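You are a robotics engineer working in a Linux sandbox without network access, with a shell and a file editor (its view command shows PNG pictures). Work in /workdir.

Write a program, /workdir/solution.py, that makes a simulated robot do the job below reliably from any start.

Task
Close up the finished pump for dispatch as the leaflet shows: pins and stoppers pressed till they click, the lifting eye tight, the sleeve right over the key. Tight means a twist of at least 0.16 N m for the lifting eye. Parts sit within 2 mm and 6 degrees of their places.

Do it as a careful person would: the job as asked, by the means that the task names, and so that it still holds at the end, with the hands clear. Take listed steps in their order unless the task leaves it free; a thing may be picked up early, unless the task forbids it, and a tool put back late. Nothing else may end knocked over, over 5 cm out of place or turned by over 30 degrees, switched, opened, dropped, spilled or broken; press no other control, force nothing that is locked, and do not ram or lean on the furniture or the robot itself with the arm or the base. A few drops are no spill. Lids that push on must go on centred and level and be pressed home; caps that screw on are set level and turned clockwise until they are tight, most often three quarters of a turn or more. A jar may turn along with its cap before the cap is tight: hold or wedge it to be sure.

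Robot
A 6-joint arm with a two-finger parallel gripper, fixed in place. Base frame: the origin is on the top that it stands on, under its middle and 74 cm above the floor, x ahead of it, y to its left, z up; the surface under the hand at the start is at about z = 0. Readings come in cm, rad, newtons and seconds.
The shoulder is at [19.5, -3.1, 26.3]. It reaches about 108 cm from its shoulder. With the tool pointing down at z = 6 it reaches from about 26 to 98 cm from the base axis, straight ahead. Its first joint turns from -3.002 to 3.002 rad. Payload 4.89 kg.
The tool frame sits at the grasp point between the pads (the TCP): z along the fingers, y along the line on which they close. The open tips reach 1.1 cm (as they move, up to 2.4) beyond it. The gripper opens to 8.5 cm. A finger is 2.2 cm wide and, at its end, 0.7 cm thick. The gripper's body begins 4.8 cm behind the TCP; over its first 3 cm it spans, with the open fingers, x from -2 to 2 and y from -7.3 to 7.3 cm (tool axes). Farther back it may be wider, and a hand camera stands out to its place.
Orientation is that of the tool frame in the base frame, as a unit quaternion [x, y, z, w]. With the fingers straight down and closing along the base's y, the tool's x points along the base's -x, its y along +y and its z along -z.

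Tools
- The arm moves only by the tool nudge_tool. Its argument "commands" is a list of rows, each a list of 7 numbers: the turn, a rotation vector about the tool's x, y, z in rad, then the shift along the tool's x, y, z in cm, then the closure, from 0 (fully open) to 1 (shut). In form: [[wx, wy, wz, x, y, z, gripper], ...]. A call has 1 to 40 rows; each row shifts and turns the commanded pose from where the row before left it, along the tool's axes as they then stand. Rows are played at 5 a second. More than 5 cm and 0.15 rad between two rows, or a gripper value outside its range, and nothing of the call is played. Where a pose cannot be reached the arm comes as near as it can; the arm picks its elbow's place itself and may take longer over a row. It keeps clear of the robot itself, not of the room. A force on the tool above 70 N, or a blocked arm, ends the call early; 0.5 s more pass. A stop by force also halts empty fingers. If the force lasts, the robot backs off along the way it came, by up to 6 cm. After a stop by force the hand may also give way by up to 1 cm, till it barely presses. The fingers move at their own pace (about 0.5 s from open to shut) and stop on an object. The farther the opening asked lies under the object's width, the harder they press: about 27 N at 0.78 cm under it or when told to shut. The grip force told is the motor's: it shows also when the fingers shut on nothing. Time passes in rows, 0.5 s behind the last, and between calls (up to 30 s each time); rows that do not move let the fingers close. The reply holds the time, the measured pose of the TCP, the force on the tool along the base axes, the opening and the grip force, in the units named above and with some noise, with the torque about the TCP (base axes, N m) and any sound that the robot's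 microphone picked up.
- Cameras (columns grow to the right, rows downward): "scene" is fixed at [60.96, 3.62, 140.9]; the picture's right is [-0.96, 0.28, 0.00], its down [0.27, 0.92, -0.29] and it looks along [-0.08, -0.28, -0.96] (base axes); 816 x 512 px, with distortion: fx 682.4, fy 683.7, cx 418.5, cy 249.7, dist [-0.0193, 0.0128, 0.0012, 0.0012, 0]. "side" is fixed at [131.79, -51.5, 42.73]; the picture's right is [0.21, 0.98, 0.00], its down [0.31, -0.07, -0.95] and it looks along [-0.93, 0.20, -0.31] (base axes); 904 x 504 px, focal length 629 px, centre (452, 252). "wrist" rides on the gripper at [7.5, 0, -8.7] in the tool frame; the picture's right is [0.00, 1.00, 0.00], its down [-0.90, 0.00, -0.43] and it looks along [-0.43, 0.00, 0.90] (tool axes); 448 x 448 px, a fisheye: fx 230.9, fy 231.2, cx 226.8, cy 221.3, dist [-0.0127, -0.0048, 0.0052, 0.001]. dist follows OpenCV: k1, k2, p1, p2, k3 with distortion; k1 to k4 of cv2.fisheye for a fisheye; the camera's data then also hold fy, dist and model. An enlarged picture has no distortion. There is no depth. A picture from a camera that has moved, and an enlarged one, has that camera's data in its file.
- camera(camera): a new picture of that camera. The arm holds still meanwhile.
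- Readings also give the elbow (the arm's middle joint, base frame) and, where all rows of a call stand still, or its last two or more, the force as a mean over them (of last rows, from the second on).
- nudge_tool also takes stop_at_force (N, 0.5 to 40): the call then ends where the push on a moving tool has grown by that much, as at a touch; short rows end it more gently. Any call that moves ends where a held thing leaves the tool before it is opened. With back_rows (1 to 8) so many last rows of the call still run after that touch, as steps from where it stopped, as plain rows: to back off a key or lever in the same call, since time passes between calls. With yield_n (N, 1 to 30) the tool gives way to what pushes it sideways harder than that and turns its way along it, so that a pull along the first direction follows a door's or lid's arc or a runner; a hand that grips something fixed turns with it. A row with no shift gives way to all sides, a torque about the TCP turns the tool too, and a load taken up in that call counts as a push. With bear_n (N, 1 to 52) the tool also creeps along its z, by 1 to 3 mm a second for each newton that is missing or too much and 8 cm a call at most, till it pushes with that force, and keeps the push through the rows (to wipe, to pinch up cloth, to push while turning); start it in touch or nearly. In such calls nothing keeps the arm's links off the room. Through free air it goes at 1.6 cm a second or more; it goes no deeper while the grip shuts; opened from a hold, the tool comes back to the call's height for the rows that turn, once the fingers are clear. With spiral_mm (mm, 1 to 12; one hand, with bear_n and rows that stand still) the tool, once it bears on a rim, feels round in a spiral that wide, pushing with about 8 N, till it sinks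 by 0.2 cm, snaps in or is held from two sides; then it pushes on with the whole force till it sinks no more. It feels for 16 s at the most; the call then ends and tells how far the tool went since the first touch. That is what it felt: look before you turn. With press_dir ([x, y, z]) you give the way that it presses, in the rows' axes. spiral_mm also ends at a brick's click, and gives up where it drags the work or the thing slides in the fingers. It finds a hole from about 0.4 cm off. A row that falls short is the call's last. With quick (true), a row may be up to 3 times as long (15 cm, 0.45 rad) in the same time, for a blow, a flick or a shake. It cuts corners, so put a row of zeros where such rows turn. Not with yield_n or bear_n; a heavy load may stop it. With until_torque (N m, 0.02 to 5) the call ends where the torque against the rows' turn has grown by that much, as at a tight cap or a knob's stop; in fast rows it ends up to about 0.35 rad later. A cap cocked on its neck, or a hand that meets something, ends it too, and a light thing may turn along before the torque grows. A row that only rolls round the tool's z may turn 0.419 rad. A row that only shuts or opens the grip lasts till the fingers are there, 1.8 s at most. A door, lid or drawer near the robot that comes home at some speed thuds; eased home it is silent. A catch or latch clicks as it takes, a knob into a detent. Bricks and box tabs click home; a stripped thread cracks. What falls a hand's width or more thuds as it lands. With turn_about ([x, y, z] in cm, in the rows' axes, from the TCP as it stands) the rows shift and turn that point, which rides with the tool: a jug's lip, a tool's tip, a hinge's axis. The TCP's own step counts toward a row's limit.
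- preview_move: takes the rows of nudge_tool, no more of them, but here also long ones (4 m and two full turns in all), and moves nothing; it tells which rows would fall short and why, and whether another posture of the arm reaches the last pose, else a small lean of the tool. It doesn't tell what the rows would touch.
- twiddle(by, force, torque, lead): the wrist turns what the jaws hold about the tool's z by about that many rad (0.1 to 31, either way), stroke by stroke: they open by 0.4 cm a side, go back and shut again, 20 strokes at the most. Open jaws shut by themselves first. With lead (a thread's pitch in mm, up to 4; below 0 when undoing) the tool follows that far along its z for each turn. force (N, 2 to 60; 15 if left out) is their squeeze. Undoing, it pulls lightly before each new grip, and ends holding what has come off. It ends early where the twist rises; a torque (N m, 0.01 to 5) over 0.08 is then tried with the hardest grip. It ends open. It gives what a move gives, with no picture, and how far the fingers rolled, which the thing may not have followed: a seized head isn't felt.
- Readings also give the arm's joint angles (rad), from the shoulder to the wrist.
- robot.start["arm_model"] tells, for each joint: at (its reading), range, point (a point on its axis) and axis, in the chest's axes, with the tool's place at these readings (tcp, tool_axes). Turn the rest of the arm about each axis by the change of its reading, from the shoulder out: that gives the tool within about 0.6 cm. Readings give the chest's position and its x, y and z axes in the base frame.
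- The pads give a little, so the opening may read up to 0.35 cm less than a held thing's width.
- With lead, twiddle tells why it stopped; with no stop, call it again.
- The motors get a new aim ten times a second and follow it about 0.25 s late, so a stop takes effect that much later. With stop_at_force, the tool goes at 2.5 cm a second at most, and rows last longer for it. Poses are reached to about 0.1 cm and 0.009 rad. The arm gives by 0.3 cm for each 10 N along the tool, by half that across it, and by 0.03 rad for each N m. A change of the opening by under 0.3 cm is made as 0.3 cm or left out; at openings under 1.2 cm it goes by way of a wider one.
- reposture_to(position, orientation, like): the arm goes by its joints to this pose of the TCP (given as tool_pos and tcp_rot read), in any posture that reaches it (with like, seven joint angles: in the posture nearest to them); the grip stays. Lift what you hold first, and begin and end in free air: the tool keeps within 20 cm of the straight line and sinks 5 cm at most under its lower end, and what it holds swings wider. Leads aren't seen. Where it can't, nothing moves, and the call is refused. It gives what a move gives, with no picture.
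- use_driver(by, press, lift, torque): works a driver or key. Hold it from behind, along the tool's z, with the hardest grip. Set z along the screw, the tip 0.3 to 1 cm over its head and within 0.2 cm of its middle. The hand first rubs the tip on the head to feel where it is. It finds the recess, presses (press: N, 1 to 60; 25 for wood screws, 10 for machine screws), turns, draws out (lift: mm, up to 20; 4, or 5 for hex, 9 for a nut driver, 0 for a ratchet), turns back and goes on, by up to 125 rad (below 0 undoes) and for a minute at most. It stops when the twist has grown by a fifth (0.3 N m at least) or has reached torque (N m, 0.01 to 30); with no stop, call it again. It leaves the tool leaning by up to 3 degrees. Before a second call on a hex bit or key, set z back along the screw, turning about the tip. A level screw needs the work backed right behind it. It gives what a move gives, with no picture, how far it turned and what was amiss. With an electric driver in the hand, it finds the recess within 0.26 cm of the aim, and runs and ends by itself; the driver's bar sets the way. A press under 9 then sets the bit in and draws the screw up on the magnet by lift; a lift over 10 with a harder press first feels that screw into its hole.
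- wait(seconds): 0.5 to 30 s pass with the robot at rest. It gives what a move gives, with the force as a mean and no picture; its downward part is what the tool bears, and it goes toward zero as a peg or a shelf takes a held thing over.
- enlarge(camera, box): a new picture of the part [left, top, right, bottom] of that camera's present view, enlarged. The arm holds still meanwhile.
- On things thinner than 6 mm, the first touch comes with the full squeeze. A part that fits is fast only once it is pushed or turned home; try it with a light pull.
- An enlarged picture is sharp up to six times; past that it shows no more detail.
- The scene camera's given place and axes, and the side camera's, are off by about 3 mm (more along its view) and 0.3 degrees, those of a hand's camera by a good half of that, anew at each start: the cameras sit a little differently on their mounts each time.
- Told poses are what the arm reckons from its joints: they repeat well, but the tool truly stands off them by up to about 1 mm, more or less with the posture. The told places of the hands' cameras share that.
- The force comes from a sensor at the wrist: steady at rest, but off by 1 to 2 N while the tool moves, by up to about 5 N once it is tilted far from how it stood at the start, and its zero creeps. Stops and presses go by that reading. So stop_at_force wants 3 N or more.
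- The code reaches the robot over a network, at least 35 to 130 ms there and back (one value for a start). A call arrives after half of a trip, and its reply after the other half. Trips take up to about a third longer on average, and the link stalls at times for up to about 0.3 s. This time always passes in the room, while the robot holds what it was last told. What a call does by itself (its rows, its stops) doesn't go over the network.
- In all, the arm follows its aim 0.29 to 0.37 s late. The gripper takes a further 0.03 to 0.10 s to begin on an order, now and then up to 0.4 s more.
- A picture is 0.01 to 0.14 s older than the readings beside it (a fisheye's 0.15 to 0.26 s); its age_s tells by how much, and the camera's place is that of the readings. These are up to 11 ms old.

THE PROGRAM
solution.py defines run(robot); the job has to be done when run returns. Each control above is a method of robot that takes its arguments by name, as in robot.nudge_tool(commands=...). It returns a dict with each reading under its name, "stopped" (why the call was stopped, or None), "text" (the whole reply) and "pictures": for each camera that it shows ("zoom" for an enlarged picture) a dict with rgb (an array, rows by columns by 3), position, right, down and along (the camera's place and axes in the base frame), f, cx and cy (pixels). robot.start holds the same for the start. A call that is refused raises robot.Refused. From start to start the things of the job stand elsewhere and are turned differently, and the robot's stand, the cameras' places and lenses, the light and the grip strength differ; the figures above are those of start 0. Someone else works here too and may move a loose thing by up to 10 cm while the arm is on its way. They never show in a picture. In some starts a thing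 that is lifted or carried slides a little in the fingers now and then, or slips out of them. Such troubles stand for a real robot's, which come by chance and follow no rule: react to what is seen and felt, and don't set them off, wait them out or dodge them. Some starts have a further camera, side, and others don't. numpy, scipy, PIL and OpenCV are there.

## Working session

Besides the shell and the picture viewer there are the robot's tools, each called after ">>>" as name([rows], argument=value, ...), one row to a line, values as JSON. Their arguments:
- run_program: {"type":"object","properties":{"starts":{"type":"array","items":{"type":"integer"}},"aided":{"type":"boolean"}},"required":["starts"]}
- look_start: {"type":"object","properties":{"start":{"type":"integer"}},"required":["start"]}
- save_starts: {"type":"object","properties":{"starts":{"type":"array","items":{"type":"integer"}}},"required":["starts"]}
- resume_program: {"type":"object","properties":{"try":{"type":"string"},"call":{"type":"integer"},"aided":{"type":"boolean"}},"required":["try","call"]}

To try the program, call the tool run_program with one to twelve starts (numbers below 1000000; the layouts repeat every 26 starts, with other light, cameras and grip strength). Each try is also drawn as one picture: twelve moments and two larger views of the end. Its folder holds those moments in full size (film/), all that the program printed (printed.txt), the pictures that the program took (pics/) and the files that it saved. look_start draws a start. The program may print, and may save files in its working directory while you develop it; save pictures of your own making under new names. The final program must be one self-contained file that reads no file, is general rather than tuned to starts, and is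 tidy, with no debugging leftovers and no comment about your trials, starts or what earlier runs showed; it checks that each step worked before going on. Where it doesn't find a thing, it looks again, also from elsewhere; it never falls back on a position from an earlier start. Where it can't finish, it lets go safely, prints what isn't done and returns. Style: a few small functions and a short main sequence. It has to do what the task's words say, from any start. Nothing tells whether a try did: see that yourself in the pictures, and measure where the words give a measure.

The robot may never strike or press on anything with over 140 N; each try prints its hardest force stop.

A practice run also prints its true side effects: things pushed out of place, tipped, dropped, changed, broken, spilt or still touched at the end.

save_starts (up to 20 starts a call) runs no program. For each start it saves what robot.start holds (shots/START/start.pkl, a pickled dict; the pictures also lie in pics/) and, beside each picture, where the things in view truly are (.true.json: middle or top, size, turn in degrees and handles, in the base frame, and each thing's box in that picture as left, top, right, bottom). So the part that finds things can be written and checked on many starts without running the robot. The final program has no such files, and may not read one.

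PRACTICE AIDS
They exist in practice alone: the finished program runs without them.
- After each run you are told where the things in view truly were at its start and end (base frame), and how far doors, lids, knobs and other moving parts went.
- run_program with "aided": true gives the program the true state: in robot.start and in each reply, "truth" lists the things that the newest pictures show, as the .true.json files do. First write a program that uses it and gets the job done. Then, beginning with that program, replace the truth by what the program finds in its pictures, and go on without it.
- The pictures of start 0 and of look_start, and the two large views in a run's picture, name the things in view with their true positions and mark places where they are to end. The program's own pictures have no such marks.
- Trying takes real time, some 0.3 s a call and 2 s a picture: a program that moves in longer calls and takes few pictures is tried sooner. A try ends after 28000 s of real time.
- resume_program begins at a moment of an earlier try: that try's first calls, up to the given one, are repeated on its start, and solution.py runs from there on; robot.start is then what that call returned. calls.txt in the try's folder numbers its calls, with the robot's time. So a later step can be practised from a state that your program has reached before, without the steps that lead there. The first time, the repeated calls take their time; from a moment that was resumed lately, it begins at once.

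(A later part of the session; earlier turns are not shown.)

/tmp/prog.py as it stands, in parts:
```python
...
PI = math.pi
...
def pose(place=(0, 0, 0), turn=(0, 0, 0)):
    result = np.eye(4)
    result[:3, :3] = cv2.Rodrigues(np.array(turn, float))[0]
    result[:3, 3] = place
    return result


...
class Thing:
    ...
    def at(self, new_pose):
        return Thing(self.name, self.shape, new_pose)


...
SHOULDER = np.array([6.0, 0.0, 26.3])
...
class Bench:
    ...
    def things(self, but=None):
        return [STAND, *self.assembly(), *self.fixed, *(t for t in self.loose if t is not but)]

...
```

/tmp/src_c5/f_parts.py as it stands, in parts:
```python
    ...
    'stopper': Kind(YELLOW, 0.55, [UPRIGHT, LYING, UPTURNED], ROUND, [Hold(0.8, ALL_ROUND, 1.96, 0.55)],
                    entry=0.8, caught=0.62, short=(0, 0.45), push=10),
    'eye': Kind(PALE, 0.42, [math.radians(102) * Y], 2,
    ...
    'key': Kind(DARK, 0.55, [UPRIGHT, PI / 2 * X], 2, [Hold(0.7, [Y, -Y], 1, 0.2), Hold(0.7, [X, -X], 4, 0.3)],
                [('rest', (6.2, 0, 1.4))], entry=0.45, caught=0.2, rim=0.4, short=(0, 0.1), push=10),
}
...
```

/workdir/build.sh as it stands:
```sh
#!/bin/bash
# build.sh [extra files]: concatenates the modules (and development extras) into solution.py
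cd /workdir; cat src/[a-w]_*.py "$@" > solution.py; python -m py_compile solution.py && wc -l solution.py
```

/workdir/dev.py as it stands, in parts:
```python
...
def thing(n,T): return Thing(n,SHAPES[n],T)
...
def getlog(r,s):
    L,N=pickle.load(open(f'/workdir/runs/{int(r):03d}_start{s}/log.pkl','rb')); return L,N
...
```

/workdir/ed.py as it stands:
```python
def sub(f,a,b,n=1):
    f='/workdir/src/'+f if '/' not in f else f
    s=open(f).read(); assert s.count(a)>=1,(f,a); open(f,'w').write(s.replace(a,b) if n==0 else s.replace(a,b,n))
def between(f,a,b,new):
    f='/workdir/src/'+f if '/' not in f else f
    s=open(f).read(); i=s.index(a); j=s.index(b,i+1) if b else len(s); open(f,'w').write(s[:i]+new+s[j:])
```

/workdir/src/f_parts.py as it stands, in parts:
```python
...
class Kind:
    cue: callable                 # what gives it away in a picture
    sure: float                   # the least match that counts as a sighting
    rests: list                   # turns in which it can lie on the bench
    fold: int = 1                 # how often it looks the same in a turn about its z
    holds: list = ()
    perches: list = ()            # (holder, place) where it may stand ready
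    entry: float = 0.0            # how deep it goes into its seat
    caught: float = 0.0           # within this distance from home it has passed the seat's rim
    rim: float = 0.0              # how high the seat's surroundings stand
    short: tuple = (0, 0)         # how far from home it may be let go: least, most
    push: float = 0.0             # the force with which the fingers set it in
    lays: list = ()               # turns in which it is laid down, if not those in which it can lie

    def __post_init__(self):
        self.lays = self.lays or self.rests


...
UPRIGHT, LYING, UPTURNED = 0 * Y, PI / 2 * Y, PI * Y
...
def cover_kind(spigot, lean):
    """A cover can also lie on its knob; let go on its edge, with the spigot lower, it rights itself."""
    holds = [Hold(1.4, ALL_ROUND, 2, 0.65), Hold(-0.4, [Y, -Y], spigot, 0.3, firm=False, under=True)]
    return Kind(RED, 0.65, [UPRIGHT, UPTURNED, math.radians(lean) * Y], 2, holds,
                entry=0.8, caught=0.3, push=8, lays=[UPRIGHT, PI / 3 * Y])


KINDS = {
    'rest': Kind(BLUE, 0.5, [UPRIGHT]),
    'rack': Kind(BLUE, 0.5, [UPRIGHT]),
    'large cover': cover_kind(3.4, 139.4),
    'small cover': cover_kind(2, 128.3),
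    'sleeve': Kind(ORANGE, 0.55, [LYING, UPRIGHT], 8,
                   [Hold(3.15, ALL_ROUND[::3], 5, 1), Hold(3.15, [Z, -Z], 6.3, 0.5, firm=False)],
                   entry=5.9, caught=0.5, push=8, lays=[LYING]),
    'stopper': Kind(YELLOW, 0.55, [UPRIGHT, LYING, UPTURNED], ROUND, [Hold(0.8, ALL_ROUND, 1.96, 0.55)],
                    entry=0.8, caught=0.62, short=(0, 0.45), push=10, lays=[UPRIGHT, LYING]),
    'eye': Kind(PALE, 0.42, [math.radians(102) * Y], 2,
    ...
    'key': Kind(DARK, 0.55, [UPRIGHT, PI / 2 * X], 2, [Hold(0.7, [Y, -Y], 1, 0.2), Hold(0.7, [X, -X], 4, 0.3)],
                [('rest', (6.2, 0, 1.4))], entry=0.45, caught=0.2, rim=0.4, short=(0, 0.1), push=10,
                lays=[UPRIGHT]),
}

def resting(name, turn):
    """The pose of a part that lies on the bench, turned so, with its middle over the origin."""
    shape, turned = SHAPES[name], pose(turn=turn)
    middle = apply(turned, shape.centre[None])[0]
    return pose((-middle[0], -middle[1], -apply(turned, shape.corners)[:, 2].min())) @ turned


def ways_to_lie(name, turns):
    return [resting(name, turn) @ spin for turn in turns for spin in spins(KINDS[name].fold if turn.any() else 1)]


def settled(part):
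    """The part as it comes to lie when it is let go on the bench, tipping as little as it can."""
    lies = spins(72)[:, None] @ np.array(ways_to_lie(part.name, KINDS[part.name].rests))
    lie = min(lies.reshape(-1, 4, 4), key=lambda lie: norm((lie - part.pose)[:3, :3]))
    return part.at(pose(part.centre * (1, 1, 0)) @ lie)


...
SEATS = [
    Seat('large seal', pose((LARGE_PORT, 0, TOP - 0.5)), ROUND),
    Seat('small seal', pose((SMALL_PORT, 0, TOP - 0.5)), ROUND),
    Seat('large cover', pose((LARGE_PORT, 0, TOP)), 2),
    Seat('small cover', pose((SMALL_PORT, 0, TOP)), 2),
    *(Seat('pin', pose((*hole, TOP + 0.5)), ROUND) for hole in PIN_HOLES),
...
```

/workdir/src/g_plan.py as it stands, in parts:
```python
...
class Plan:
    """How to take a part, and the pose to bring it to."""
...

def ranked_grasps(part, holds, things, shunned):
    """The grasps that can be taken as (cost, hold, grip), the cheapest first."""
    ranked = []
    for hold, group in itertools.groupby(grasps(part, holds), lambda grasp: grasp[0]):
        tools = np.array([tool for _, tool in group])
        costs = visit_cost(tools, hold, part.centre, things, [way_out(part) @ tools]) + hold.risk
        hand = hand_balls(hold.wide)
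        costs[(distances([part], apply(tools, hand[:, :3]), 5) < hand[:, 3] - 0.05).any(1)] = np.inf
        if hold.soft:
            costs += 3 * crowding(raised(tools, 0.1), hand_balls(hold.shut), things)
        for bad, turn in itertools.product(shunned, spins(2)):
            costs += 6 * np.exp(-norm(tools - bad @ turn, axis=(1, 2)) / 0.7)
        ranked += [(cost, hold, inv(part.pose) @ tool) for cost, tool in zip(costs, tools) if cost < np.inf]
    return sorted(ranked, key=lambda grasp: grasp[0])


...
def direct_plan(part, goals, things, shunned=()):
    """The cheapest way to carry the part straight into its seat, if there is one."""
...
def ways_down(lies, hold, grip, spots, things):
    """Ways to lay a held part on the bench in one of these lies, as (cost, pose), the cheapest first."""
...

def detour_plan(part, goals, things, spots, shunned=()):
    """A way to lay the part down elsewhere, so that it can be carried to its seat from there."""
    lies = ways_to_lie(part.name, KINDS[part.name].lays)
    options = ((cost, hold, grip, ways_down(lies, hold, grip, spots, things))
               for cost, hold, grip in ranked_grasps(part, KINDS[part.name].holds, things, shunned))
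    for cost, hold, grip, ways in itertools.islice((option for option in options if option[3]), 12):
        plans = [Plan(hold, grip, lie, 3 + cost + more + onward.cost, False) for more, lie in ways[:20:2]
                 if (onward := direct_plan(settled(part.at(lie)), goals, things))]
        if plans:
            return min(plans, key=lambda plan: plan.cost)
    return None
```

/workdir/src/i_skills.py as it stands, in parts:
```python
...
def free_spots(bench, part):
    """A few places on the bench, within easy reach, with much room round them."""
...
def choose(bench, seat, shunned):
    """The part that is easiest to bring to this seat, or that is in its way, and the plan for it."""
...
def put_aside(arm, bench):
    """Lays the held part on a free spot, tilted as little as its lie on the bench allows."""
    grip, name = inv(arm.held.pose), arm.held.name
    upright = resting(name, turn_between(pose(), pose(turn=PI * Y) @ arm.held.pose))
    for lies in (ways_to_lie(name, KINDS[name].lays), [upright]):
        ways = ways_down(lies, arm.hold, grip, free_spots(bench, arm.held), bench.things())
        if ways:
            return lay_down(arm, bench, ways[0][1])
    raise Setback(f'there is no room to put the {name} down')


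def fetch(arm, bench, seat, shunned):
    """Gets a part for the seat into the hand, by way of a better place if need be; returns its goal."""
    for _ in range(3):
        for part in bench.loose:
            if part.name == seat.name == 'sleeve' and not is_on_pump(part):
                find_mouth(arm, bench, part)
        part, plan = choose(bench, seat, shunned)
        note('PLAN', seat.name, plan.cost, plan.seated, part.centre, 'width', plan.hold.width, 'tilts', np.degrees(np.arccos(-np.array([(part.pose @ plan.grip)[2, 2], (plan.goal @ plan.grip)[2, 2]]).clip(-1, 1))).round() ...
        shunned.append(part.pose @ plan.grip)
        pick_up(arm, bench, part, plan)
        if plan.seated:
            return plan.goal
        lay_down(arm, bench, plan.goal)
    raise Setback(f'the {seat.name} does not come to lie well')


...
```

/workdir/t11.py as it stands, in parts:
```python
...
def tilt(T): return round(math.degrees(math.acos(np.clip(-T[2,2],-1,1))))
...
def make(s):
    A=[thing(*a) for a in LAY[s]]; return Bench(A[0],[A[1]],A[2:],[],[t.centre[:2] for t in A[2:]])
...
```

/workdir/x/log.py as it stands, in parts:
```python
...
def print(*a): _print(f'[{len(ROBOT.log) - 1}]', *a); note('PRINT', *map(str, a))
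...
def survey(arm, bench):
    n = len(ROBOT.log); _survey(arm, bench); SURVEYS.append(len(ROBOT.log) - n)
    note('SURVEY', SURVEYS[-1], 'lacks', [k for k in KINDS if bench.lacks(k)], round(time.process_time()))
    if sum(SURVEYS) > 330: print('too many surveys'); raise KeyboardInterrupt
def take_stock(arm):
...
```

```bash
cd /workdir; export OPENBLAS_NUM_THREADS=1; python - <<'E'
from ed import *
between('g_plan.py','def detour_plan(',None,'''def detour_plan(part, goals, things, spots, shunned=()):
    """A way to lay the part down so that it can go to its seat from there, or at least lies better."""
    kind, makeshift = KINDS[part.name], None
    ranked = ranked_grasps(part, kind.holds, things, shunned)
    for turn in (kind.rests[0], *kind.leans, *kind.rests[1:]):
        lies = ways_to_lie(part.name, [turn])
        options = ((cost, hold, grip, ways_down(lies, hold, grip, spots, things)) for cost, hold, grip in ranked)
        for cost, hold, grip, ways in itertools.islice((option for option in options if option[3]), 12):
            plans = [Plan(hold, grip, lie, 3 + cost + more + onward.cost, False) for more, lie in ways[:20:2]
                     if (onward := direct_plan(settled(part.at(lie)), goals, things))]
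            if plans:
                return min(plans, key=lambda plan: plan.cost)
            makeshift = makeshift or Plan(hold, grip, ways[0][1], 30 + cost, False)
    return makeshift
''')
sub('f_parts.py',"    lays: list = ()               # turns in which it is laid down, if not those in which it can lie\n\n    def __post_init__(self):\n        self.lays = self.lays or self.rests\n","    leans: list = ()              # turns from which it tips over into the first of its rests\n")
sub('f_parts.py',"    rests: list                   # turns in which it can lie on the bench","    rests: list                   # turns in which it can lie on the bench, the handiest first")
sub('f_parts.py',", lays=[UPRIGHT, LYING])",")"); sub('f_parts.py',",\n                lays=[UPRIGHT])",")"); sub('f_parts.py',", lays=[LYING])",")")
sub('f_parts.py',"lays=[UPRIGHT, PI / 3 * Y])","leans=[PI / 3 * Y])")
sub('f_parts.py',"[UPRIGHT, UPTURNED, math.radians(lean) * Y]","[UPRIGHT, math.radians(lean) * Y, UPTURNED]")
sub('f_parts.py','''    """A cover can also lie on its knob; let go on its edge, with the spigot lower, it rights itself."""\n''','')
sub('i_skills.py',"KINDS[name].lays","KINDS[name].rests")
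sub('i_skills.py',"""    for _ in range(3):
        for part in bench.loose:""","""    for _ in range(5):
        for part in bench.loose:""")
E
cat > t12.py <<'E'
from t11 import *
for s in eval(sys.argv[1]):
  for name,si,turns in (('small cover',3,KINDS['small cover'].rests[1:]),('large cover',2,KINDS['large cover'].rests[1:]),('key',13,[PI/2*X]),('stopper',10,[LYING,UPTURNED])):
    out=[]
    for turn in turns:
      for yaw in (0.3,1.5):
        bench=make(s); bench.fitted=[thing(x.name,x.pose) for x in SEATS[:si]]
        for x in SEATS[:si]: bench.loose.remove([p for p in bench.loose if p.name==x.name][0])
        ps=[p for p in bench.loose if p.name==name]; p=ps[0]
        for q in ps[1:]: bench.loose.remove(q)
        c=p.centre*(1,1,0) if name!='key' else free_spots(bench,p)[0]
        p.pose=pose(c,yaw*Z)@resting(name,turn); t0=time.time(); o=''
        try:
          for k in range(5):
            part,plan=choose(bench,SEATS[si],[]); o+=f"{plan.cost:.0f}(w{plan.hold.width},{tilt(part.pose@plan.grip)},{tilt(plan.goal@plan.grip)}){'' if plan.seated else '>'}"
            if plan.seated: break
            p.pose=settled(p.at(plan.goal)).pose
        except Setback as e: o+='NONE'
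        out.append(o+f' {time.time()-t0:.0f}s')
    print(s,name,' | '.join(out),flush=True)
E
(timeout 500 python t12.py '[0,3]' > /tmp/a.txt 2>&1) & (timeout 500 python t12.py '[7,12]' > /tmp/b.txt 2>&1); wait; cat /tmp/a.txt /tmp/b.txt
```

```text
0 small cover 7(w2,8,60)>0(w2,0,0) 0s | 7(w2,8,60)>0(w2,0,0) 0s | 30(w2,0,52)>7(w2,8,60)>0(w2,0,0) 20s | 30(w2,0,52)>7(w2,8,60)>0(w2,0,0) 25s
0 large cover 7(w3.4,19,60)>0(w2,0,0) 0s | 7(w3.4,19,60)>0(w2,0,0) 0s | 30(w3.4,0,41)>30(w3.4,11,11)>8(w3.4,19,60)>0(w2,0,0) 42s | 30(w3.4,0,41)>30(w3.4,11,11)>8(w3.4,19,60)>0(w2,0,0) 39s
0 key 30(w4,0,0)>30(w4,0,0)>30(w4,0,0)>30(w4,0,0)>30(w4,0,0)> 22s | 30(w4,0,0)>30(w4,0,0)>30(w4,0,0)>30(w4,0,0)>30(w4,0,0)> 21s
0 stopper 30(w1.96,0,0)>6(w1.96,30,60)>0(w1.96,0,0) 7s | 6(w1.96,30,60)>0(w1.96,0,0) 1s | 31(w1.96,45,45)>30(w1.96,15,15)>30(w1.96,0,0)>6(w1.96,30,60)>0(w1.96,0,0) 98s | 31(w1.96,45,45)>30(w1.96,15,15)>30(w1.96,0,0)>7(w1.96,30,60)>0(w1.96,0,0) 91s
7 small cover 4(w2,38,30)>0(w2,0,0) 2s | 5(w2,8,60)>0(w2,0,0) 1s | 30(w2,0,52)>11(w2,8,60)>0(w2,0,0) 28s | 30(w2,0,52)>11(w2,8,60)>0(w2,0,0) 20s
7 large cover 5(w3.4,19,60)>1(w2,15,15) 1s | 31(w3.4,26,26)>6(w3.4,19,60)>1(w2,15,15) 23s | 31(w3.4,30,11)>6(w3.4,19,60)>1(w2,15,15) 15s | 31(w3.4,30,11)>5(w3.4,19,60)>1(w2,15,15) 20s
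7 key 30(w4,0,0)>30(w4,0,0)>30(w4,0,0)>30(w4,0,0)>30(w4,0,0)> 35s | 30(w4,15,15)>30(w4,0,0)>30(w4,0,0)>30(w4,0,0)>30(w4,0,0)> 26s
7 stopper 3(w1.96,0,90) 0s | 3(w1.96,0,90) 0s | 9(w1.96,45,45)>3(w1.96,0,90) 2s | 9(w1.96,45,45)>3(w1.96,0,90) 2s
12 small cover 7(w2,8,60)>0(w2,0,0) 1s | 7(w2,8,60)>0(w2,0,0) 1s | 30(w2,0,52)>7(w2,8,60)>0(w2,0,0) 15s | 30(w2,0,52)>7(w2,8,60)>0(w2,0,0) 23s
12 large cover 30(w3.4,3,3)>30(w3.4,3,3)>30(w3.4,3,3)>30(w3.4,3,3)>30(w3.4,3,3)> 61s | 6(w3.4,19,60)>0(w2,0,0) 0s | 30(w3.4,0,41)>6(w3.4,19,60)>0(w2,0,0) 11s | 30(w3.4,0,41)>6(w3.4,19,60)>0(w2,0,0) 19s
12 key 30(w4,0,0)>30(w4,0,0)>30(w4,0,0)>30(w4,0,0)>30(w4,0,0)> 19s | 30(w4,0,0)>30(w4,0,0)>30(w4,0,0)>30(w4,0,0)>30(w4,0,0)> 17s
```

```bash
cd /workdir; export OPENBLAS_NUM_THREADS=1; python - <<'E'
from t11 import *
for s in (0,7):
    bench=make(s); si=13; bench.fitted=[thing(x.name,x.pose) for x in SEATS[:si]]
    for x in SEATS[:si]: bench.loose.remove([p for p in bench.loose if p.name==x.name][0])
    p=[p for p in bench.loose if p.name=='key'][0]; sp=free_spots(bench,p); print([ (x.round(0), round(norm((x-SHOULDER)[:2]))) for x in sp])
    for yaw in np.arange(0,6.2,0.52):
        p.pose=pose(sp[0],yaw*Z)@resting('key',PI/2*X); T=bench.things(but=p)
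        R=ranked_grasps(p,KINDS['key'].holds,T,())
        print(round(yaw,1),[(round(math.degrees(math.asin((p.pose@g)[2,0]))),len(ways_down(ways_to_lie('key',[UPRIGHT]),h,g,sp,T))) for c,h,g in R if tilt(p.pose@g)>25])
E
```

```text
[(array([ 62., -51.,   0.]), 76), (array([ 24., -41.,   0.]), 45), (array([ 31., -46.,   0.]), 52), (array([ 42., -26.,   0.]), 45)]
0.0 [(30, 0), (-30, 0), (38, 0), (-38, 0)]
0.5 [(30, 0)]
1.0 [(30, 0), (-30, 0)]
1.6 [(-30, 0), (30, 0), (-38, 0), (38, 0)]
2.1 [(-30, 0), (-38, 0), (30, 0), (-45, 0), (38, 0), (45, 0)]
2.6 [(-30, 0), (30, 0), (30, 0), (-30, 0), (38, 0), (-38, 0), (45, 0), (-45, 0), (53, 0), (60, 16)]
3.1 [(30, 0), (-30, 0), (38, 0), (-38, 0)]
3.6 [(30, 0)]
4.2 [(30, 0), (-30, 0)]
4.7 [(-30, 0), (30, 0), (-38, 0), (38, 0)]
5.2 [(-30, 0), (-38, 0), (30, 0), (-45, 0), (-30, 0), (38, 0), (45, 0)]
5.7 [(-30, 0), (30, 0), (30, 0), (-30, 0), (38, 0), (-38, 0), (45, 0), (-45, 0), (53, 0), (60, 0)]
[(array([79., -4.,  0.]), 73), (array([55.,  7.,  0.]), 50), (array([ 67., -19.,   0.]), 64), (array([73.,  3.,  0.]), 67)]
0.0 [(30, 0), (-30, 0), (-30, 0), (30, 0), (38, 0), (45, 0), (-38, 0), (-38, 0), (38, 0), (53, 0)]
0.5 [(30, 0), (-30, 0), (38, 0), (45, 0), (-38, 0), (53, 0)]
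1.0 [(30, 0), (38, 0), (-30, 0), (-38, 0)]
1.6 [(30, 0), (-30, 0)]
2.1 [(30, 0), (-30, 0), (-38, 0), (38, 0)]
2.6 [(-30, 0), (-38, 0), (30, 0), (-45, 0), (38, 0), (45, 0)]
3.1 [(-30, 0), (30, 0), (30, 0), (-30, 0), (38, 0), (45, 0), (-38, 0), (-38, 0), (38, 0), (53, 0)]
3.6 [(30, 0), (-30, 0), (38, 0), (45, 0), (-38, 0), (53, 0)]
4.2 [(30, 0), (38, 0), (-30, 0), (-38, 0)]
4.7 [(30, 0), (-30, 0)]
5.2 [(30, 0), (-30, 0), (38, 0), (-38, 0)]
5.7 [(-30, 0), (-38, 0), (30, 0), (-45, 0), (38, 0), (45, 0)]
```

```bash
cd /workdir; export OPENBLAS_NUM_THREADS=1; python - <<'E'
from ed import *
between('g_plan.py','def detour_plan(',None,'''def detour_plan(part, goals, things, spots, shunned=()):
    """A way to lay the part down so that it can go to its seat from there, or at least lies better."""
    kind, makeshift = KINDS[part.name], None
    ranked = ranked_grasps(part, kind.holds, things, shunned)
    for turn in sorted([*kind.rests, *kind.leans], key=lambda turn: norm(turn - kind.rests[0])):
        lies = ways_to_lie(part.name, [turn])
        options = ((cost, hold, grip, ways_down(lies, hold, grip, spots, things)) for cost, hold, grip in ranked)
        for cost, hold, grip, ways in itertools.islice((option for option in options if option[3]), 12):
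            outcomes = [(3 + cost + more, lie, settled(part.at(lie))) for more, lie in ways[:24:2]]
            plans = [Plan(hold, grip, lie, price + onward.cost, False) for price, lie, laid in outcomes
                     if (onward := direct_plan(laid, goals, things))]
            if plans:
                return min(plans, key=lambda plan: plan.cost)
            if makeshift is None:
                price, lie, _ = max(outcomes, key=lambda outcome: len(ranked_grasps(outcome[2], kind.holds, things)))
                makeshift = Plan(hold, grip, lie, 30 + price, False)
    return makeshift
''')
sub('g_plan.py',"def ranked_grasps(part, holds, things, shunned):","def ranked_grasps(part, holds, things, shunned=()):")
sub('f_parts.py',"turns from which it tips over into the first of its rests","turns in which it may be let go, to tip over into a handier rest")
sub('f_parts.py',"short=(0, 0.1), push=10),","short=(0, 0.1), push=10,\n                leans=[PI / 6 * X]),")
sub('f_parts.py',"entry=0.8, caught=0.62, short=(0, 0.45), push=10),","entry=0.8, caught=0.62, short=(0, 0.45), push=10, leans=[2 * PI / 3 * Y]),")
sub('f_parts.py',"""    lie = min(lies.reshape(-1, 4, 4), key=lambda lie: norm((lie - part.pose)[:3, :3]))
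    return part.at(pose(part.centre * (1, 1, 0)) @ lie)""","""    lies = lies.reshape(-1, 4, 4)
    return part.at(pose(part.centre * (1, 1, 0)) @ lies[norm((lies - part.pose)[:, :3, :3], axis=(1, 2)).argmin()])""")
E
(timeout 550 python t12.py '[0,3]' > /tmp/a.txt 2>&1) & (timeout 550 python t12.py '[7,12]' > /tmp/b.txt 2>&1); wait; cat /tmp/a.txt /tmp/b.txt
```

```text
0 small cover 7(w2,8,60)>0(w2,0,0) 1s | 7(w2,8,60)>0(w2,0,0) 0s | 35(w2,0,52)>7(w2,8,60)>0(w2,0,0) 23s | 35(w2,0,52)>7(w2,8,60)>0(w2,0,0) 27s
0 large cover 7(w3.4,19,60)>0(w2,0,0) 1s | 7(w3.4,19,60)>0(w2,0,0) 0s | 34(w3.4,0,41)>9(w3.4,19,60)>0(w2,0,0) 28s | 34(w3.4,0,41)>9(w3.4,19,60)>0(w2,0,0) 24s
0 key 5(w4,15,45)>0(w1,0,0) 1s | 6(w4,0,60)>0(w1,0,0) 0s
0 stopper 33(w1.96,0,0)>6(w1.96,30,60)>0(w1.96,0,0) 11s | 6(w1.96,30,60)>0(w1.96,0,0) 1s | 37(w1.96,45,45)>9(w1.96,30,60)>0(w1.96,0,0) 95s | 37(w1.96,45,45)>10(w1.96,30,60)>0(w1.96,0,0) 86s
3 small cover 4(w2,38,30)>0(w2,0,0) 2s | 5(w2,8,60)>0(w2,0,0) 1s | 34(w2,15,37)>7(w2,8,60)>0(w2,0,0) 31s | 34(w2,0,52)>7(w2,8,60)>0(w2,0,0) 13s
3 large cover 5(w3.4,19,60)>0(w2,0,0) 1s | 9(w3.4,19,60)>0(w2,0,0) 1s | 36(w3.4,30,11)>5(w3.4,19,60)>0(w2,0,0) 11s | 37(w3.4,38,3)>6(w3.4,19,60)>0(w2,0,0) 20s
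3 key 6(w4,60,30)>0(w1,0,0) 1s | 9(w4,60,30)>0(w1,0,0) 1s
3 stopper 3(w1.96,0,90) 0s | 3(w1.96,0,90) 0s | 9(w1.96,45,45)>3(w1.96,0,90) 1s | 10(w1.96,45,45)>3(w1.96,0,90) 1s
7 small cover 4(w2,38,30)>0(w2,0,0) 3s | 5(w2,8,60)>0(w2,0,0) 1s | 34(w2,0,52)>7(w2,8,60)>0(w2,0,0) 32s | 34(w2,0,52)>7(w2,8,60)>0(w2,0,0) 23s
7 large cover 5(w3.4,19,60)>1(w2,15,15) 1s | 35(w3.4,26,26)>6(w3.4,19,60)>1(w2,15,15) 26s | 34(w3.4,30,11)>6(w3.4,19,60)>1(w2,15,15) 18s | 34(w3.4,30,11)>35(w3.4,26,26)>6(w3.4,19,60)>1(w2,15,15) 43s
7 key 6(w4,0,60)>0(w1,0,0) 1s | 5(w4,15,45)>0(w1,0,0) 1s
7 stopper 3(w1.96,0,90) 0s | 3(w1.96,0,90) 0s | 9(w1.96,45,45)>3(w1.96,0,90) 2s | 9(w1.96,45,45)>3(w1.96,0,90) 2s
12 small cover 7(w2,8,60)>0(w2,0,0) 1s | 7(w2,8,60)>0(w2,0,0) 1s | 35(w2,0,52)>7(w2,8,60)>0(w2,0,0) 18s | 35(w2,0,52)>7(w2,8,60)>0(w2,0,0) 30s
12 large cover 33(w3.4,3,3)>6(w3.4,19,60)>0(w2,0,0) 12s | 6(w3.4,19,60)>0(w2,0,0) 0s | 34(w3.4,0,41)>6(w3.4,19,60)>0(w2,0,0) 12s | 34(w3.4,0,41)>6(w3.4,19,60)>0(w2,0,0) 19s
12 key 7(w4,0,60)>0(w1,0,0) 0s | 6(w4,15,45)>0(w1,0,0) 0s
12 stopper 33(w1.96,0,0)>7(w1.96,30,60)>0(w1.96,0,0) 17s | 33(w1.96,15,15)>7(w1.96,30,60)>0(w1.96,0,0) 11s | 37(w1.96,45,45)>33(w1.96,0,0)>7(w1.96,30,60)>0(w1.96,0,0) 112s | 37(w1.96,45,45)>33(w1.96,0,0)>7(w1.96,30,60)>0(w1.96,0,0) 107s
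```

```bash
cd /workdir; sed -i 's/if sum(SURVEYS) > 330/if sum(SURVEYS) > 260/' x/log.py; ./build.sh x/log.py
```

```text
1741 solution.py
```

>>> run_program(starts=[27,28,30,31,32,33], aided=true)

```text
start 27: the program ran to its end; ended at 1096 s after 465 calls; force stops 0; side effects: none; picture: runs/025_start27/film.png
truly, at the start (base frame, cm): large port seal middle [54.6, -9.0, 1.7], turned -1.0 degrees; large port cover middle [26.0, -1.3, 1.5], turned -57.0 degrees; small port seal middle [61.0, -9.1, 1.7], turned -1.0 degrees; small port cover middle [44.3, -8.6, 1.5], turned -110.0 degrees; shaft key middle [66.0, -9.2, 1.9], turned -1.0 degrees; shaft sleeve middle [24.3, 16.3, 2.5], turned 79.0 degrees; push pin middle [72.7, -7.7, 0.7], turned 28.0 degrees; push pin middle [76.1, -10.3, 0.7], turned 172.0 degrees; push pin middle [85.3, -9.4, 0.7], turned 105.0 degrees; push pin middle [75.1, 3.3, 0.7], turned -36.0 degrees; push pin middle [72.3, -3.0, 0.7], turned 122.0 degrees; push pin middle [85.4, -2.5, 1.9], turned 0.0 degrees; dust stopper middle [78.9, 8.0, 1.1], turned -51.0 degrees; dust stopper middle [79.2, 14.7, 1.1], turned -8.0 degrees; lifting eye middle [91.0, 4.3, 0.9], turned -157.0 degrees; leaflet middle [52.6, 34.3, 13.3], turned 19.0 degrees
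truly, at the end (base frame, cm): large port seal middle [62.2, 5.5, 12.9], turned 5.0 degrees; large port cover middle [26.0, -1.3, 1.5], turned -57.0 degrees; small port seal middle [50.2, 5.5, 12.9], turned -77.0 degrees; small port cover middle [44.3, -8.6, 1.5], turned -110.0 degrees; shaft key middle [66.1, -9.2, 1.9], turned -1.0 degrees; shaft sleeve middle [24.3, 16.3, 2.5], turned 79.0 degrees; push pin middle [72.7, -7.7, 0.7], turned 28.0 degrees; push pin middle [76.1, -10.3, 0.7], turned 172.0 degrees; push pin middle [85.3, -9.4, 0.7], turned 105.0 degrees; push pin middle [75.1, 3.3, 0.7], turned -36.0 degrees; push pin middle [72.3, -3.0, 0.7], turned 122.0 degrees; push pin middle [85.4, -2.5, 1.9], turned 0.0 degrees; dust stopper middle [78.9, 8.0, 1.1], turned -51.0 degrees; dust stopper middle [79.2, 14.7, 1.1], turned -8.0 degrees; lifting eye middle [91.0, 4.3, 0.9], turned -157.0 degrees; low stacking crate middle [6.0, 46.0, 5.5], turned 1.0 degrees
[88] large cover: the fingers missed the large cover
[123] large cover: the fingers missed the large cover
[158] large cover: the fingers missed the large cover
[193] large cover: the fingers missed the large cover
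[227] large cover: the fingers missed the large cover
[261] large cover: the fingers missed the large cover
[296] large cover: the fingers missed the large cover
[332] large cover: the fingers missed the large cover
[367] large cover: the fingers missed the large cover
[403] large cover: the fingers missed the large cover
[438] large cover: the fingers missed the large cover
[465] too many surveys
calls 466 cpu 627

start 28: the program ran to its end; ended at 1098 s after 441 calls; force stops 0; side effects: none; picture: runs/025_start28/film.png
truly, at the start (base frame, cm): large port seal middle [-1.0, 64.2, 1.7], turned -106.0 degrees; large port cover middle [2.4, 86.0, 1.5], turned 165.0 degrees; small port seal middle [-2.7, 58.1, 1.7], turned -106.0 degrees; small port cover middle [-0.1, 74.4, 1.5], turned 165.0 degrees; shaft key middle [-4.1, 53.3, 1.9], turned -106.0 degrees; shaft sleeve middle [13.1, 82.5, 2.5], turned 83.0 degrees; push pin middle [9.4, 36.4, 0.7], turned 138.0 degrees; push pin middle [-1.3, 31.2, 1.9], turned -101.0 degrees; push pin middle [-2.1, 27.5, 1.9], turned -101.0 degrees; push pin middle [14.4, 41.0, 0.7], turned 33.0 degrees; push pin middle [2.6, 30.5, 1.9], turned -101.0 degrees; push pin middle [1.9, 26.7, 1.9], turned -101.0 degrees; dust stopper middle [22.2, 43.4, 1.1], turned -100.0 degrees; dust stopper middle [19.1, 36.6, 1.1], turned -26.0 degrees; lifting eye middle [5.1, 23.7, 0.9], turned -17.0 degrees; finished pump middle [10.5, 60.0, 6.6], turned -90.0 degrees
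truly, at the end (base frame, cm): large port seal middle [10.4, 52.8, 12.9], turned 108.0 degrees; large port cover middle [2.4, 86.0, 1.5], turned 165.0 degrees; small port seal middle [10.5, 64.8, 12.9], turned -169.0 degrees; small port cover middle [-0.1, 74.4, 1.5], turned 165.0 degrees; shaft key middle [-4.1, 53.3, 1.9], turned -106.0 degrees; shaft sleeve middle [13.1, 82.5, 2.5], turned 83.0 degrees; push pin middle [9.4, 36.4, 0.7], turned 138.0 degrees; push pin middle [-1.3, 31.2, 1.9], turned -101.0 degrees; push pin middle [-2.1, 27.5, 1.9], turned -101.0 degrees; push pin middle [14.4, 41.0, 0.7], turned 33.0 degrees; push pin middle [2.6, 30.5, 1.9], turned -101.0 degrees; push pin middle [1.9, 26.7, 1.9], turned -101.0 degrees; dust stopper middle [22.2, 43.4, 1.1], turned -100.0 degrees; dust stopper middle [19.1, 36.6, 1.1], turned -26.0 degrees; lifting eye middle [5.1, 23.7, 0.9], turned -17.0 degrees; low stacking crate middle [51.0, 11.0, 5.5], turned -89.0 degrees
[185] large cover: the fingers missed the large cover
[306] large cover: the fingers missed the large cover
[441] too many surveys
calls 442 cpu 642

start 30: the program ran to its end; ended at 851 s after 391 calls; force stops 0; side effects: none; picture: runs/025_start30/film.png
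truly, at the start (base frame, cm): large port seal middle [58.8, -41.0, 1.7], turned 124.0 degrees; large port cover middle [66.4, -50.0, 1.5], turned -157.0 degrees; small port seal middle [55.2, -35.7, 1.7], turned 124.0 degrees; small port cover middle [59.6, -67.5, 1.5], turned 47.0 degrees; shaft key middle [52.4, -31.6, 1.9], turned 124.0 degrees; shaft sleeve middle [69.9, -64.8, 2.5], turned -17.0 degrees; push pin middle [28.7, -28.8, 0.7], turned 87.0 degrees; push pin middle [31.7, -15.5, 1.9], turned 135.0 degrees; push pin middle [25.2, -7.1, 0.7], turned 139.0 degrees; push pin middle [31.6, -21.0, 1.9], turned 135.0 degrees; push pin middle [31.7, -26.2, 0.7], turned 42.0 degrees; push pin middle [19.3, -19.8, 0.7], turned 150.0 degrees; dust stopper middle [20.9, -24.0, 1.1], turned -19.0 degrees; dust stopper middle [18.9, -28.2, 1.1], turned -97.0 degrees; lifting eye middle [18.0, -9.7, 0.9], turned -167.0 degrees; leaflet middle [23.2, -60.8, 13.3], turned 132.0 degrees
truly, at the end (base frame, cm): large port seal middle [37.0, -37.7, 12.9], turned 11.0 degrees; large port cover middle [66.4, -50.0, 1.5], turned -157.0 degrees; small port seal middle [53.6, -33.8, 1.7], turned -27.0 degrees; small port cover middle [59.6, -67.5, 1.5], turned 47.0 degrees; shaft key middle [52.3, -31.6, 1.9], turned 124.0 degrees; shaft sleeve middle [69.9, -64.8, 2.5], turned -17.0 degrees; push pin middle [28.7, -28.8, 0.7], turned 87.0 degrees; push pin middle [31.7, -15.5, 1.9], turned 135.0 degrees; push pin middle [25.2, -7.1, 0.7], turned 139.0 degrees; push pin middle [31.6, -21.0, 1.9], turned 135.0 degrees; push pin middle [31.7, -26.2, 0.7], turned 42.0 degrees; push pin middle [19.3, -19.8, 0.7], turned 150.0 degrees; dust stopper middle [20.9, -24.0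, 1.1], turned -19.0 degrees; dust stopper middle [18.9, -28.2, 1.1], turned -97.0 degrees; lifting eye middle [18.0, -9.7, 0.9], turned -167.0 degrees
[75] small seal: the small seal slipped out of the fingers
[122] small seal: the small seal is not where it was
[166] small seal: the small seal is not where it was
[212] small seal: the small seal is not where it was
[263] small seal: the small seal is not where it was
[307] small seal: the small seal is not where it was
[352] small seal: the small seal is not where it was
[391] too many surveys
calls 392 cpu 589

start 31: the program ran to its end; ended at 1016 s after 405 calls; force stops 0; side effects: none; picture: runs/025_start31/film.png
truly, at the start (base frame, cm): large port seal middle [55.0, -18.8, 1.7], turned 0.0 degrees; large port cover middle [22.7, -5.7, 1.5], turned 142.0 degrees; small port seal middle [61.4, -18.8, 1.7], turned 0.0 degrees; small port cover middle [35.4, -19.9, 1.5], turned 77.0 degrees; shaft key middle [66.4, -18.8, 1.9], turned 0.0 degrees; shaft sleeve middle [34.7, -2.8, 2.5], turned 97.0 degrees; push pin middle [75.4, -19.9, 0.7], turned 20.0 degrees; push pin middle [84.6, -17.7, 1.9], turned 3.0 degrees; push pin middle [88.4, -17.5, 1.9], turned 3.0 degrees; push pin middle [80.6, -13.9, 1.9], turned 3.0 degrees; push pin middle [84.9, -4.0, 0.7], turned -168.0 degrees; push pin middle [88.2, -13.5, 1.9], turned 3.0 degrees; dust stopper middle [75.9, 4.3, 1.1], turned 61.0 degrees; dust stopper middle [81.6, 12.5, 1.1], turned 120.0 degrees; lifting eye middle [98.2, -10.9, 0.9], turned 107.0 degrees
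truly, at the end (base frame, cm): large port seal middle [62.2, -4.5, 12.9], turned -177.0 degrees; large port cover middle [22.7, -5.7, 1.5], turned 142.0 degrees; small port seal middle [50.2, -4.4, 12.9], turned 86.0 degrees; small port cover middle [35.4, -19.9, 1.5], turned 77.0 degrees; shaft key middle [66.5, -18.8, 1.9], turned 0.0 degrees; shaft sleeve middle [34.7, -2.8, 2.5], turned 97.0 degrees; push pin middle [75.4, -19.9, 0.7], turned 20.0 degrees; push pin middle [84.6, -17.7, 1.9], turned 3.0 degrees; push pin middle [88.4, -17.5, 1.9], turned 3.0 degrees; push pin middle [80.6, -13.9, 1.9], turned 3.0 degrees; push pin middle [84.9, -4.0, 0.7], turned -168.0 degrees; push pin middle [88.2, -13.5, 1.9], turned 3.0 degrees; dust stopper middle [75.9, 4.3, 1.1], turned 61.0 degrees; dust stopper middle [81.6, 12.5, 1.1], turned 120.0 degrees; lifting eye middle [98.2, -10.9, 0.9], turned 107.0 degrees
[82] large cover: the large cover is not where it was
[116] large cover: the fingers missed the large cover
[144] large cover: the large cover is not where it was
[172] large cover: the large cover is not where it was
[200] large cover: the large cover is not where it was
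[228] large cover: the large cover is not where it was
[261] large cover: the fingers missed the large cover
[293] large cover: the fingers missed the large cover
[321] large cover: the large cover is not where it was
[348] large cover: the large cover is not where it was
[376] large cover: the large cover is not where it was
[404] large cover: the large cover is not where it was
[405] Not fitted: large cover, small cover, pin, pin, pin, pin, pin, pin, stopper, stopper, eye, key, sleeve
calls 406 cpu 616

start 32: the program ran to its end; ended at 1263 s after 446 calls; force stops 0; side effects: none; picture: runs/025_start32/film.png
truly, at the start (base frame, cm): large port seal middle [51.2, -25.1, 1.7], turned 5.0 degrees; large port cover middle [35.5, 5.6, 1.5], turned -48.0 degrees; small port seal middle [57.6, -24.4, 1.7], turned 5.0 degrees; small port cover middle [31.9, -24.8, 1.5], turned -48.0 degrees; shaft key middle [62.6, -24.0, 1.9], turned 5.0 degrees; shaft sleeve middle [35.3, -12.1, 2.5], turned 66.0 degrees; push pin middle [83.7, -26.7, 0.7], turned 123.0 degrees; push pin middle [90.6, -26.0, 0.7], turned 133.0 degrees; push pin middle [90.4, -21.5, 1.9], turned 0.0 degrees; push pin middle [86.6, -17.5, 1.9], turned 47.0 degrees; push pin middle [81.3, -10.4, 0.7], turned -65.0 degrees; push pin middle [84.2, -2.4, 0.7], turned 9.0 degrees; dust stopper middle [90.3, 3.1, 1.1], turned -70.0 degrees; dust stopper middle [84.3, 3.0, 1.1], turned -171.0 degrees; lifting eye middle [100.1, -12.1, 0.9], turned 112.0 degrees; leaflet middle [58.7, 26.6, 13.3], turned 2.0 degrees
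truly, at the end (base frame, cm): large port seal middle [67.2, -9.5, 12.9], turned 57.0 degrees; large port cover middle [35.5, 5.6, 1.5], turned -48.0 degrees; small port seal middle [55.3, -9.5, 12.9], turned 87.0 degrees; small port cover middle [31.9, -24.8, 1.5], turned -48.0 degrees; shaft key middle [62.6, -24.0, 1.9], turned 5.0 degrees; shaft sleeve middle [35.3, -12.1, 2.5], turned 66.0 degrees; push pin middle [83.7, -26.7, 0.7], turned 123.0 degrees; push pin middle [90.6, -26.0, 0.7], turned 133.0 degrees; push pin middle [90.4, -21.5, 1.9], turned 0.0 degrees; push pin middle [86.6, -17.5, 1.9], turned 47.0 degrees; push pin middle [81.3, -10.4, 0.7], turned -65.0 degrees; push pin middle [84.2, -2.4, 0.7], turned 9.0 degrees; dust stopper middle [90.3, 3.1, 1.1], turned -70.0 degrees; dust stopper middle [84.3, 3.0, 1.1], turned -171.0 degrees; lifting eye middle [100.1, -12.1, 0.9], turned 112.0 degrees
[90] large cover: the fingers missed the large cover
[132] large cover: the fingers missed the large cover
[168] large cover: the fingers missed the large cover
[203] large cover: the fingers missed the large cover
[243] large cover: the fingers missed the large cover
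[278] large cover: the fingers missed the large cover
[313] large cover: the fingers missed the large cover
[350] large cover: the fingers missed the large cover
[384] large cover: the fingers missed the large cover
[420] large cover: the fingers missed the large cover
[446] too many surveys
calls 447 cpu 838

start 33: the program ran to its end; ended at 1147 s after 456 calls; force stops 0; side effects: none; picture: runs/025_start33/film.png
truly, at the start (base frame, cm): large port seal middle [46.3, -15.4, 1.7], turned -11.0 degrees; large port cover middle [30.5, -13.1, 1.5], turned 153.0 degrees; small port seal middle [52.6, -16.6, 1.7], turned -11.0 degrees; small port cover middle [55.0, 11.5, 1.5], turned -101.0 degrees; shaft key middle [57.5, -17.6, 1.9], turned -11.0 degrees; shaft sleeve middle [33.4, 6.5, 2.5], turned -98.0 degrees; push pin middle [63.6, -14.1, 0.7], turned 84.0 degrees; push pin middle [80.4, -20.8, 1.9], turned 1.0 degrees; push pin middle [84.2, -20.7, 1.9], turned 1.0 degrees; push pin middle [79.9, -9.9, 0.7], turned 128.0 degrees; push pin middle [69.0, -21.2, 0.7], turned -75.0 degrees; push pin middle [77.5, -0.7, 0.7], turned 131.0 degrees; dust stopper middle [71.4, 5.1, 1.1], turned 33.0 degrees; dust stopper middle [84.3, -0.3, 1.1], turned 3.0 degrees; lifting eye middle [88.0, -18.7, 3.6], turned 91.0 degrees; finished pump middle [55.0, -4.5, 6.6], turned 0.0 degrees
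truly, at the end (base frame, cm): large port seal middle [62.1, -4.4, 12.9], turned -75.0 degrees; large port cover middle [30.5, -13.1, 1.5], turned 153.0 degrees; small port seal middle [50.2, -4.4, 12.9], turned 87.0 degrees; small port cover middle [55.0, 11.5, 1.5], turned -101.0 degrees; shaft key middle [57.5, -17.6, 1.9], turned -11.0 degrees; shaft sleeve middle [33.4, 6.5, 2.5], turned -98.0 degrees; push pin middle [63.6, -14.1, 0.7], turned 84.0 degrees; push pin middle [80.4, -20.8, 1.9], turned 1.0 degrees; push pin middle [84.2, -20.7, 1.9], turned 1.0 degrees; push pin middle [79.9, -9.9, 0.7], turned 128.0 degrees; push pin middle [69.0, -21.2, 0.7], turned -75.0 degrees; push pin middle [77.5, -0.7, 0.7], turned 131.0 degrees; dust stopper middle [71.4, 5.1, 1.1], turned 33.0 degrees; dust stopper middle [84.3, -0.3, 1.1], turned 3.0 degrees; lifting eye middle [88.0, -18.7, 3.6], turned 91.0 degrees
[90] large cover: the fingers missed the large cover
[128] large cover: the fingers missed the large cover
[165] large cover: the fingers missed the large cover
[203] large cover: the fingers missed the large cover
[240] large cover: the fingers missed the large cover
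[278] large cover: the fingers missed the large cover
[315] large cover: the fingers missed the large cover
[352] large cover: the fingers missed the large cover
[390] large cover: the fingers missed the large cover
[427] large cover: the fingers missed the large cover
[456] too many surveys
calls 457 cpu 701
```

```bash
cd /workdir; export OPENBLAS_NUM_THREADS=1; grep -m3 -A4 "PLAN large cover" runs/025_start27/notes.txt | cut -c1-160 | head -6; sed -n '/STATE 1/,$p' runs/025_start30/notes.txt | grep -v "confirm [^s]\|confirm s[tl]" | cut -c1-170 | head -24; python - <<'E'
from dev import *
L,N=getlog('025',30)
for i in range(66,77): r=L[i][2]; print(i,L[i][0],r.get('tool_pos'),r.get('gripper_width'),r.get('gripper_force'),r.get('stopped'),[ (t['centre'],t['tilt']) for t in r.get('truth',[]) if 'small port seal' in t['name']])
print([t for t in L[122][2]['truth']])
E
python vw.py 025 30 'ref small,122,hover small' 4 380; python - <<'E'
import cv2; im=cv2.imread('/workdir/v/a.png'); cv2.imwrite('/workdir/v/a.png',im[:380])
E
```

```text
[79] PLAN large cover 34.35 False [26.23 -1.62  1.45] width 3.4 tilts [45.  4.]
[82] hover large cover 0.84 [-0.14 -0.09  0.  ]
[86] gripped 2.6 0.1 3.4 [-0.01 -0.02  0.  ] True
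[88] PRINT large cover: the fingers missed the large cover
[92] examine large cover 0.4 0.75 [0.25 0.4  0.38] [-0.17  0.25  0.56] [ 0.03 -0.02  0.  ]
--
[62] STATE 1 small seal 67
[62] PLAN small seal 1.75 True [ 55.11 -35.76   1.64] width 3.4 tilts [30. 30.]
[65] hover small seal 0.95 [-0.02  0.13  0.  ]
[69] gripped 2.23 3.6 3.4 [0.08 0.03 0.08] True
[70] ref small seal
[75] PRINT small seal: the small seal slipped out of the fingers
[82] examine small seal 0.03 0.20311737
[82] examine small seal 0.03 0.20311737
[88] confirm small cover 0.98 [ 59.47 -67.29   1.45]
[100] confirm small seal 0.71 [17.78 -8.74  0.18]
[119] SURVEY 37 lacks [] 128
[119] PLAN small seal 26.96 True [17.78 -8.74  0.18] width 3.4 tilts [38. 38.]
[122] hover small seal 0.42 [ 0.13 -0.3  -0.  ]
[122] PRINT small seal: the small seal is not where it was
[126] examine small seal 0.03 0.15996265
[126] examine small seal 0.03 0.15996265
[132] confirm small cover 0.98 [ 59.47 -67.27   1.45]
[149] confirm small seal 0.72 [17.78 -8.74  0.18]
[163] SURVEY 37 lacks [] 190
[163] PLAN small seal 31.16 True [17.78 -8.74  0.18] width 3.4 tilts [45. 45.]
[166] hover small seal 0.38 [-0.34 -0.36  0.  ]
[166] PRINT small seal: the small seal is not where it was
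[170] examine small seal 0.02 0.1791296
[170] examine small seal 0.02 0.1791296
66 nudge_tool [55.54, -34.68, 5.32] 3.92 0.1 None [([55.2, -35.7, 1.7], 0)]
67 nudge_tool [55.55, -34.67, 5.33] 3.92 0.1 None [([55.2, -35.7, 1.7], 0)]
68 nudge_tool [55.35, -35.23, 3.59] 3.92 0.1 None [([55.2, -35.7, 1.7], 0)]
69 nudge_tool [55.24, -35.24, 3.63] 2.23 3.6 None [([55.1, -35.7, 1.7], 0)]
70 enlarge None None None None [([55.1, -35.7, 1.7], 0)]
71 nudge_tool [55.31, -35.21, 7.13] 2.52 0.1 None [([53.6, -33.8, 1.7], 139)]
72 nudge_tool [45.84, -46.12, 17.44] 2.52 0.0 None [([53.6, -33.8, 1.7], 139)]
73 nudge_tool [45.86, -46.11, 17.43] 2.52 0.1 None [([53.6, -33.8, 1.7], 139)]
74 nudge_tool [45.86, -46.11, 17.43] 2.52 0.2 None [([53.6, -33.8, 1.7], 139)]
75 nudge_tool [45.86, -46.11, 17.43] 2.52 0.0 None [([53.6, -33.8, 1.7], 139)]
76 nudge_tool [45.86, -46.11, 17.44] 2.52 0.0 None [([53.6, -33.8, 1.7], 139)]
[{'name': 'large port seal', 'centre': [37.0, -37.7, 12.9], 'size': [4.7, 4.7, 0.5], 'yaw': 11.0, 'tilt': 0, 'foot_top_z': [12.7, 13.2]}, {'name': 'large port cover', 'centre': [66.4, -50.0, 1.5], 'size': [5.6, 9.2, 2.9], 'yaw': -157.0, 'tilt': 0, 'foot_top_z': [0.0, 2.9]}, {'name': 'small port seal', 'centre': [53.6, -33.8, 1.7], 'size': [3.4, 3.4, 0.5], 'yaw': -27.0, 'tilt': 139, 'foot_top_z': [0.0, 3.4]}, {'name': 'small port cover', 'centre': [59.6, -67.5, 1.5], 'size': [4.4, 7.8, 2.9], 'yaw': 47.0, 'tilt': 0, 'foot_top_z': [0.0, 2.9]}, {'name': 'shaft key', 'centre': [52.3, -31.6, 1.9], 'size': [4.0, 1.0, 0.9], 'yaw': 124.0, 'tilt': 0, 'foot_top_z': [1.4, 2.3]}, {'name': 'shaft sleeve', 'centre': [69.9, -64.8, 2.5], 'size': [6.3, 5.0, 5.0], 'yaw': -17.0, 'tilt': 0, 'foot_top_z': [0.0, 5.0]}, {'name': 'push pin', 'centre': [28.7, -28.8, 0.7], 'size': [1.4, 1.4, 2.8], 'yaw':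 87.0, 'tilt': 90, 'foot_top_z': [-0.2, 1.5]}, {'name': 'push pin', 'centre': [31.7, -15.5, 1.9], 'size': [1.4, 1.4, 2.8], 'yaw': 135.0, 'tilt': 0, 'foot_top_z': [0.5, 3.3]}, {'name': 'push pin', 'centre': [25.2, -7.1, 0.7], 'size': [1.4, 1.4, 2.8], 'yaw': 139.0, 'tilt': 90, 'foot_top_z': [-0.2, 1.5]}, {'name': 'push pin', 'centre': [31.6, -21.0, 1.9], 'size': [1.4, 1.4, 2.8], 'yaw': 135.0, 'tilt': 0, 'foot_top_z': [0.5, 3.3]}, {'name': 'push pin', 'centre': [31.7, -26.2, 0.7], 'size': [1.4, 1.4, 2.8], 'yaw': 42.0, 'tilt': 90, 'foot_top_z': [-0.2, 1.5]}, {'name': 'push pin', 'centre': [19.3, -19.8, 0.7], 'size': [1.4, 1.4, 2.8], 'yaw': 150.0, 'tilt': 90, 'foot_top_z': [-0.2, 1.5]}, {'name': 'dust stopper', 'centre': [20.9, -24.0, 1.1], 'size': [2.0, 2.0, 2.2], 'yaw': -19.0, 'tilt': 0, 'foot_top_z': [0.0, 2.2]}, {'name': 'dust stopper', 'centre': [18.9, -28.2, 1.1], 'size': [2.0, 2.0, 2.2], 'yaw': -97.0, 'tilt': 0, 'foot_top_z': [0.0, 2.2]}, {'name': 'lifting eye', 'centre': [18.0, -9.7, 0.9], 'size': [4.1, 2.4, 5.4], 'yaw': -167.0, 'tilt': 102, 'foot_top_z': [-0.9, 2.7]}, {'name': 'pin stand', 'centre': [29.0, -15.6, 1.1], 'size': [15.6, 7.6, 2.1], 'yaw': 135.0, 'tilt': 0, 'foot_top_z': [0.0, 2.1]}]
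```

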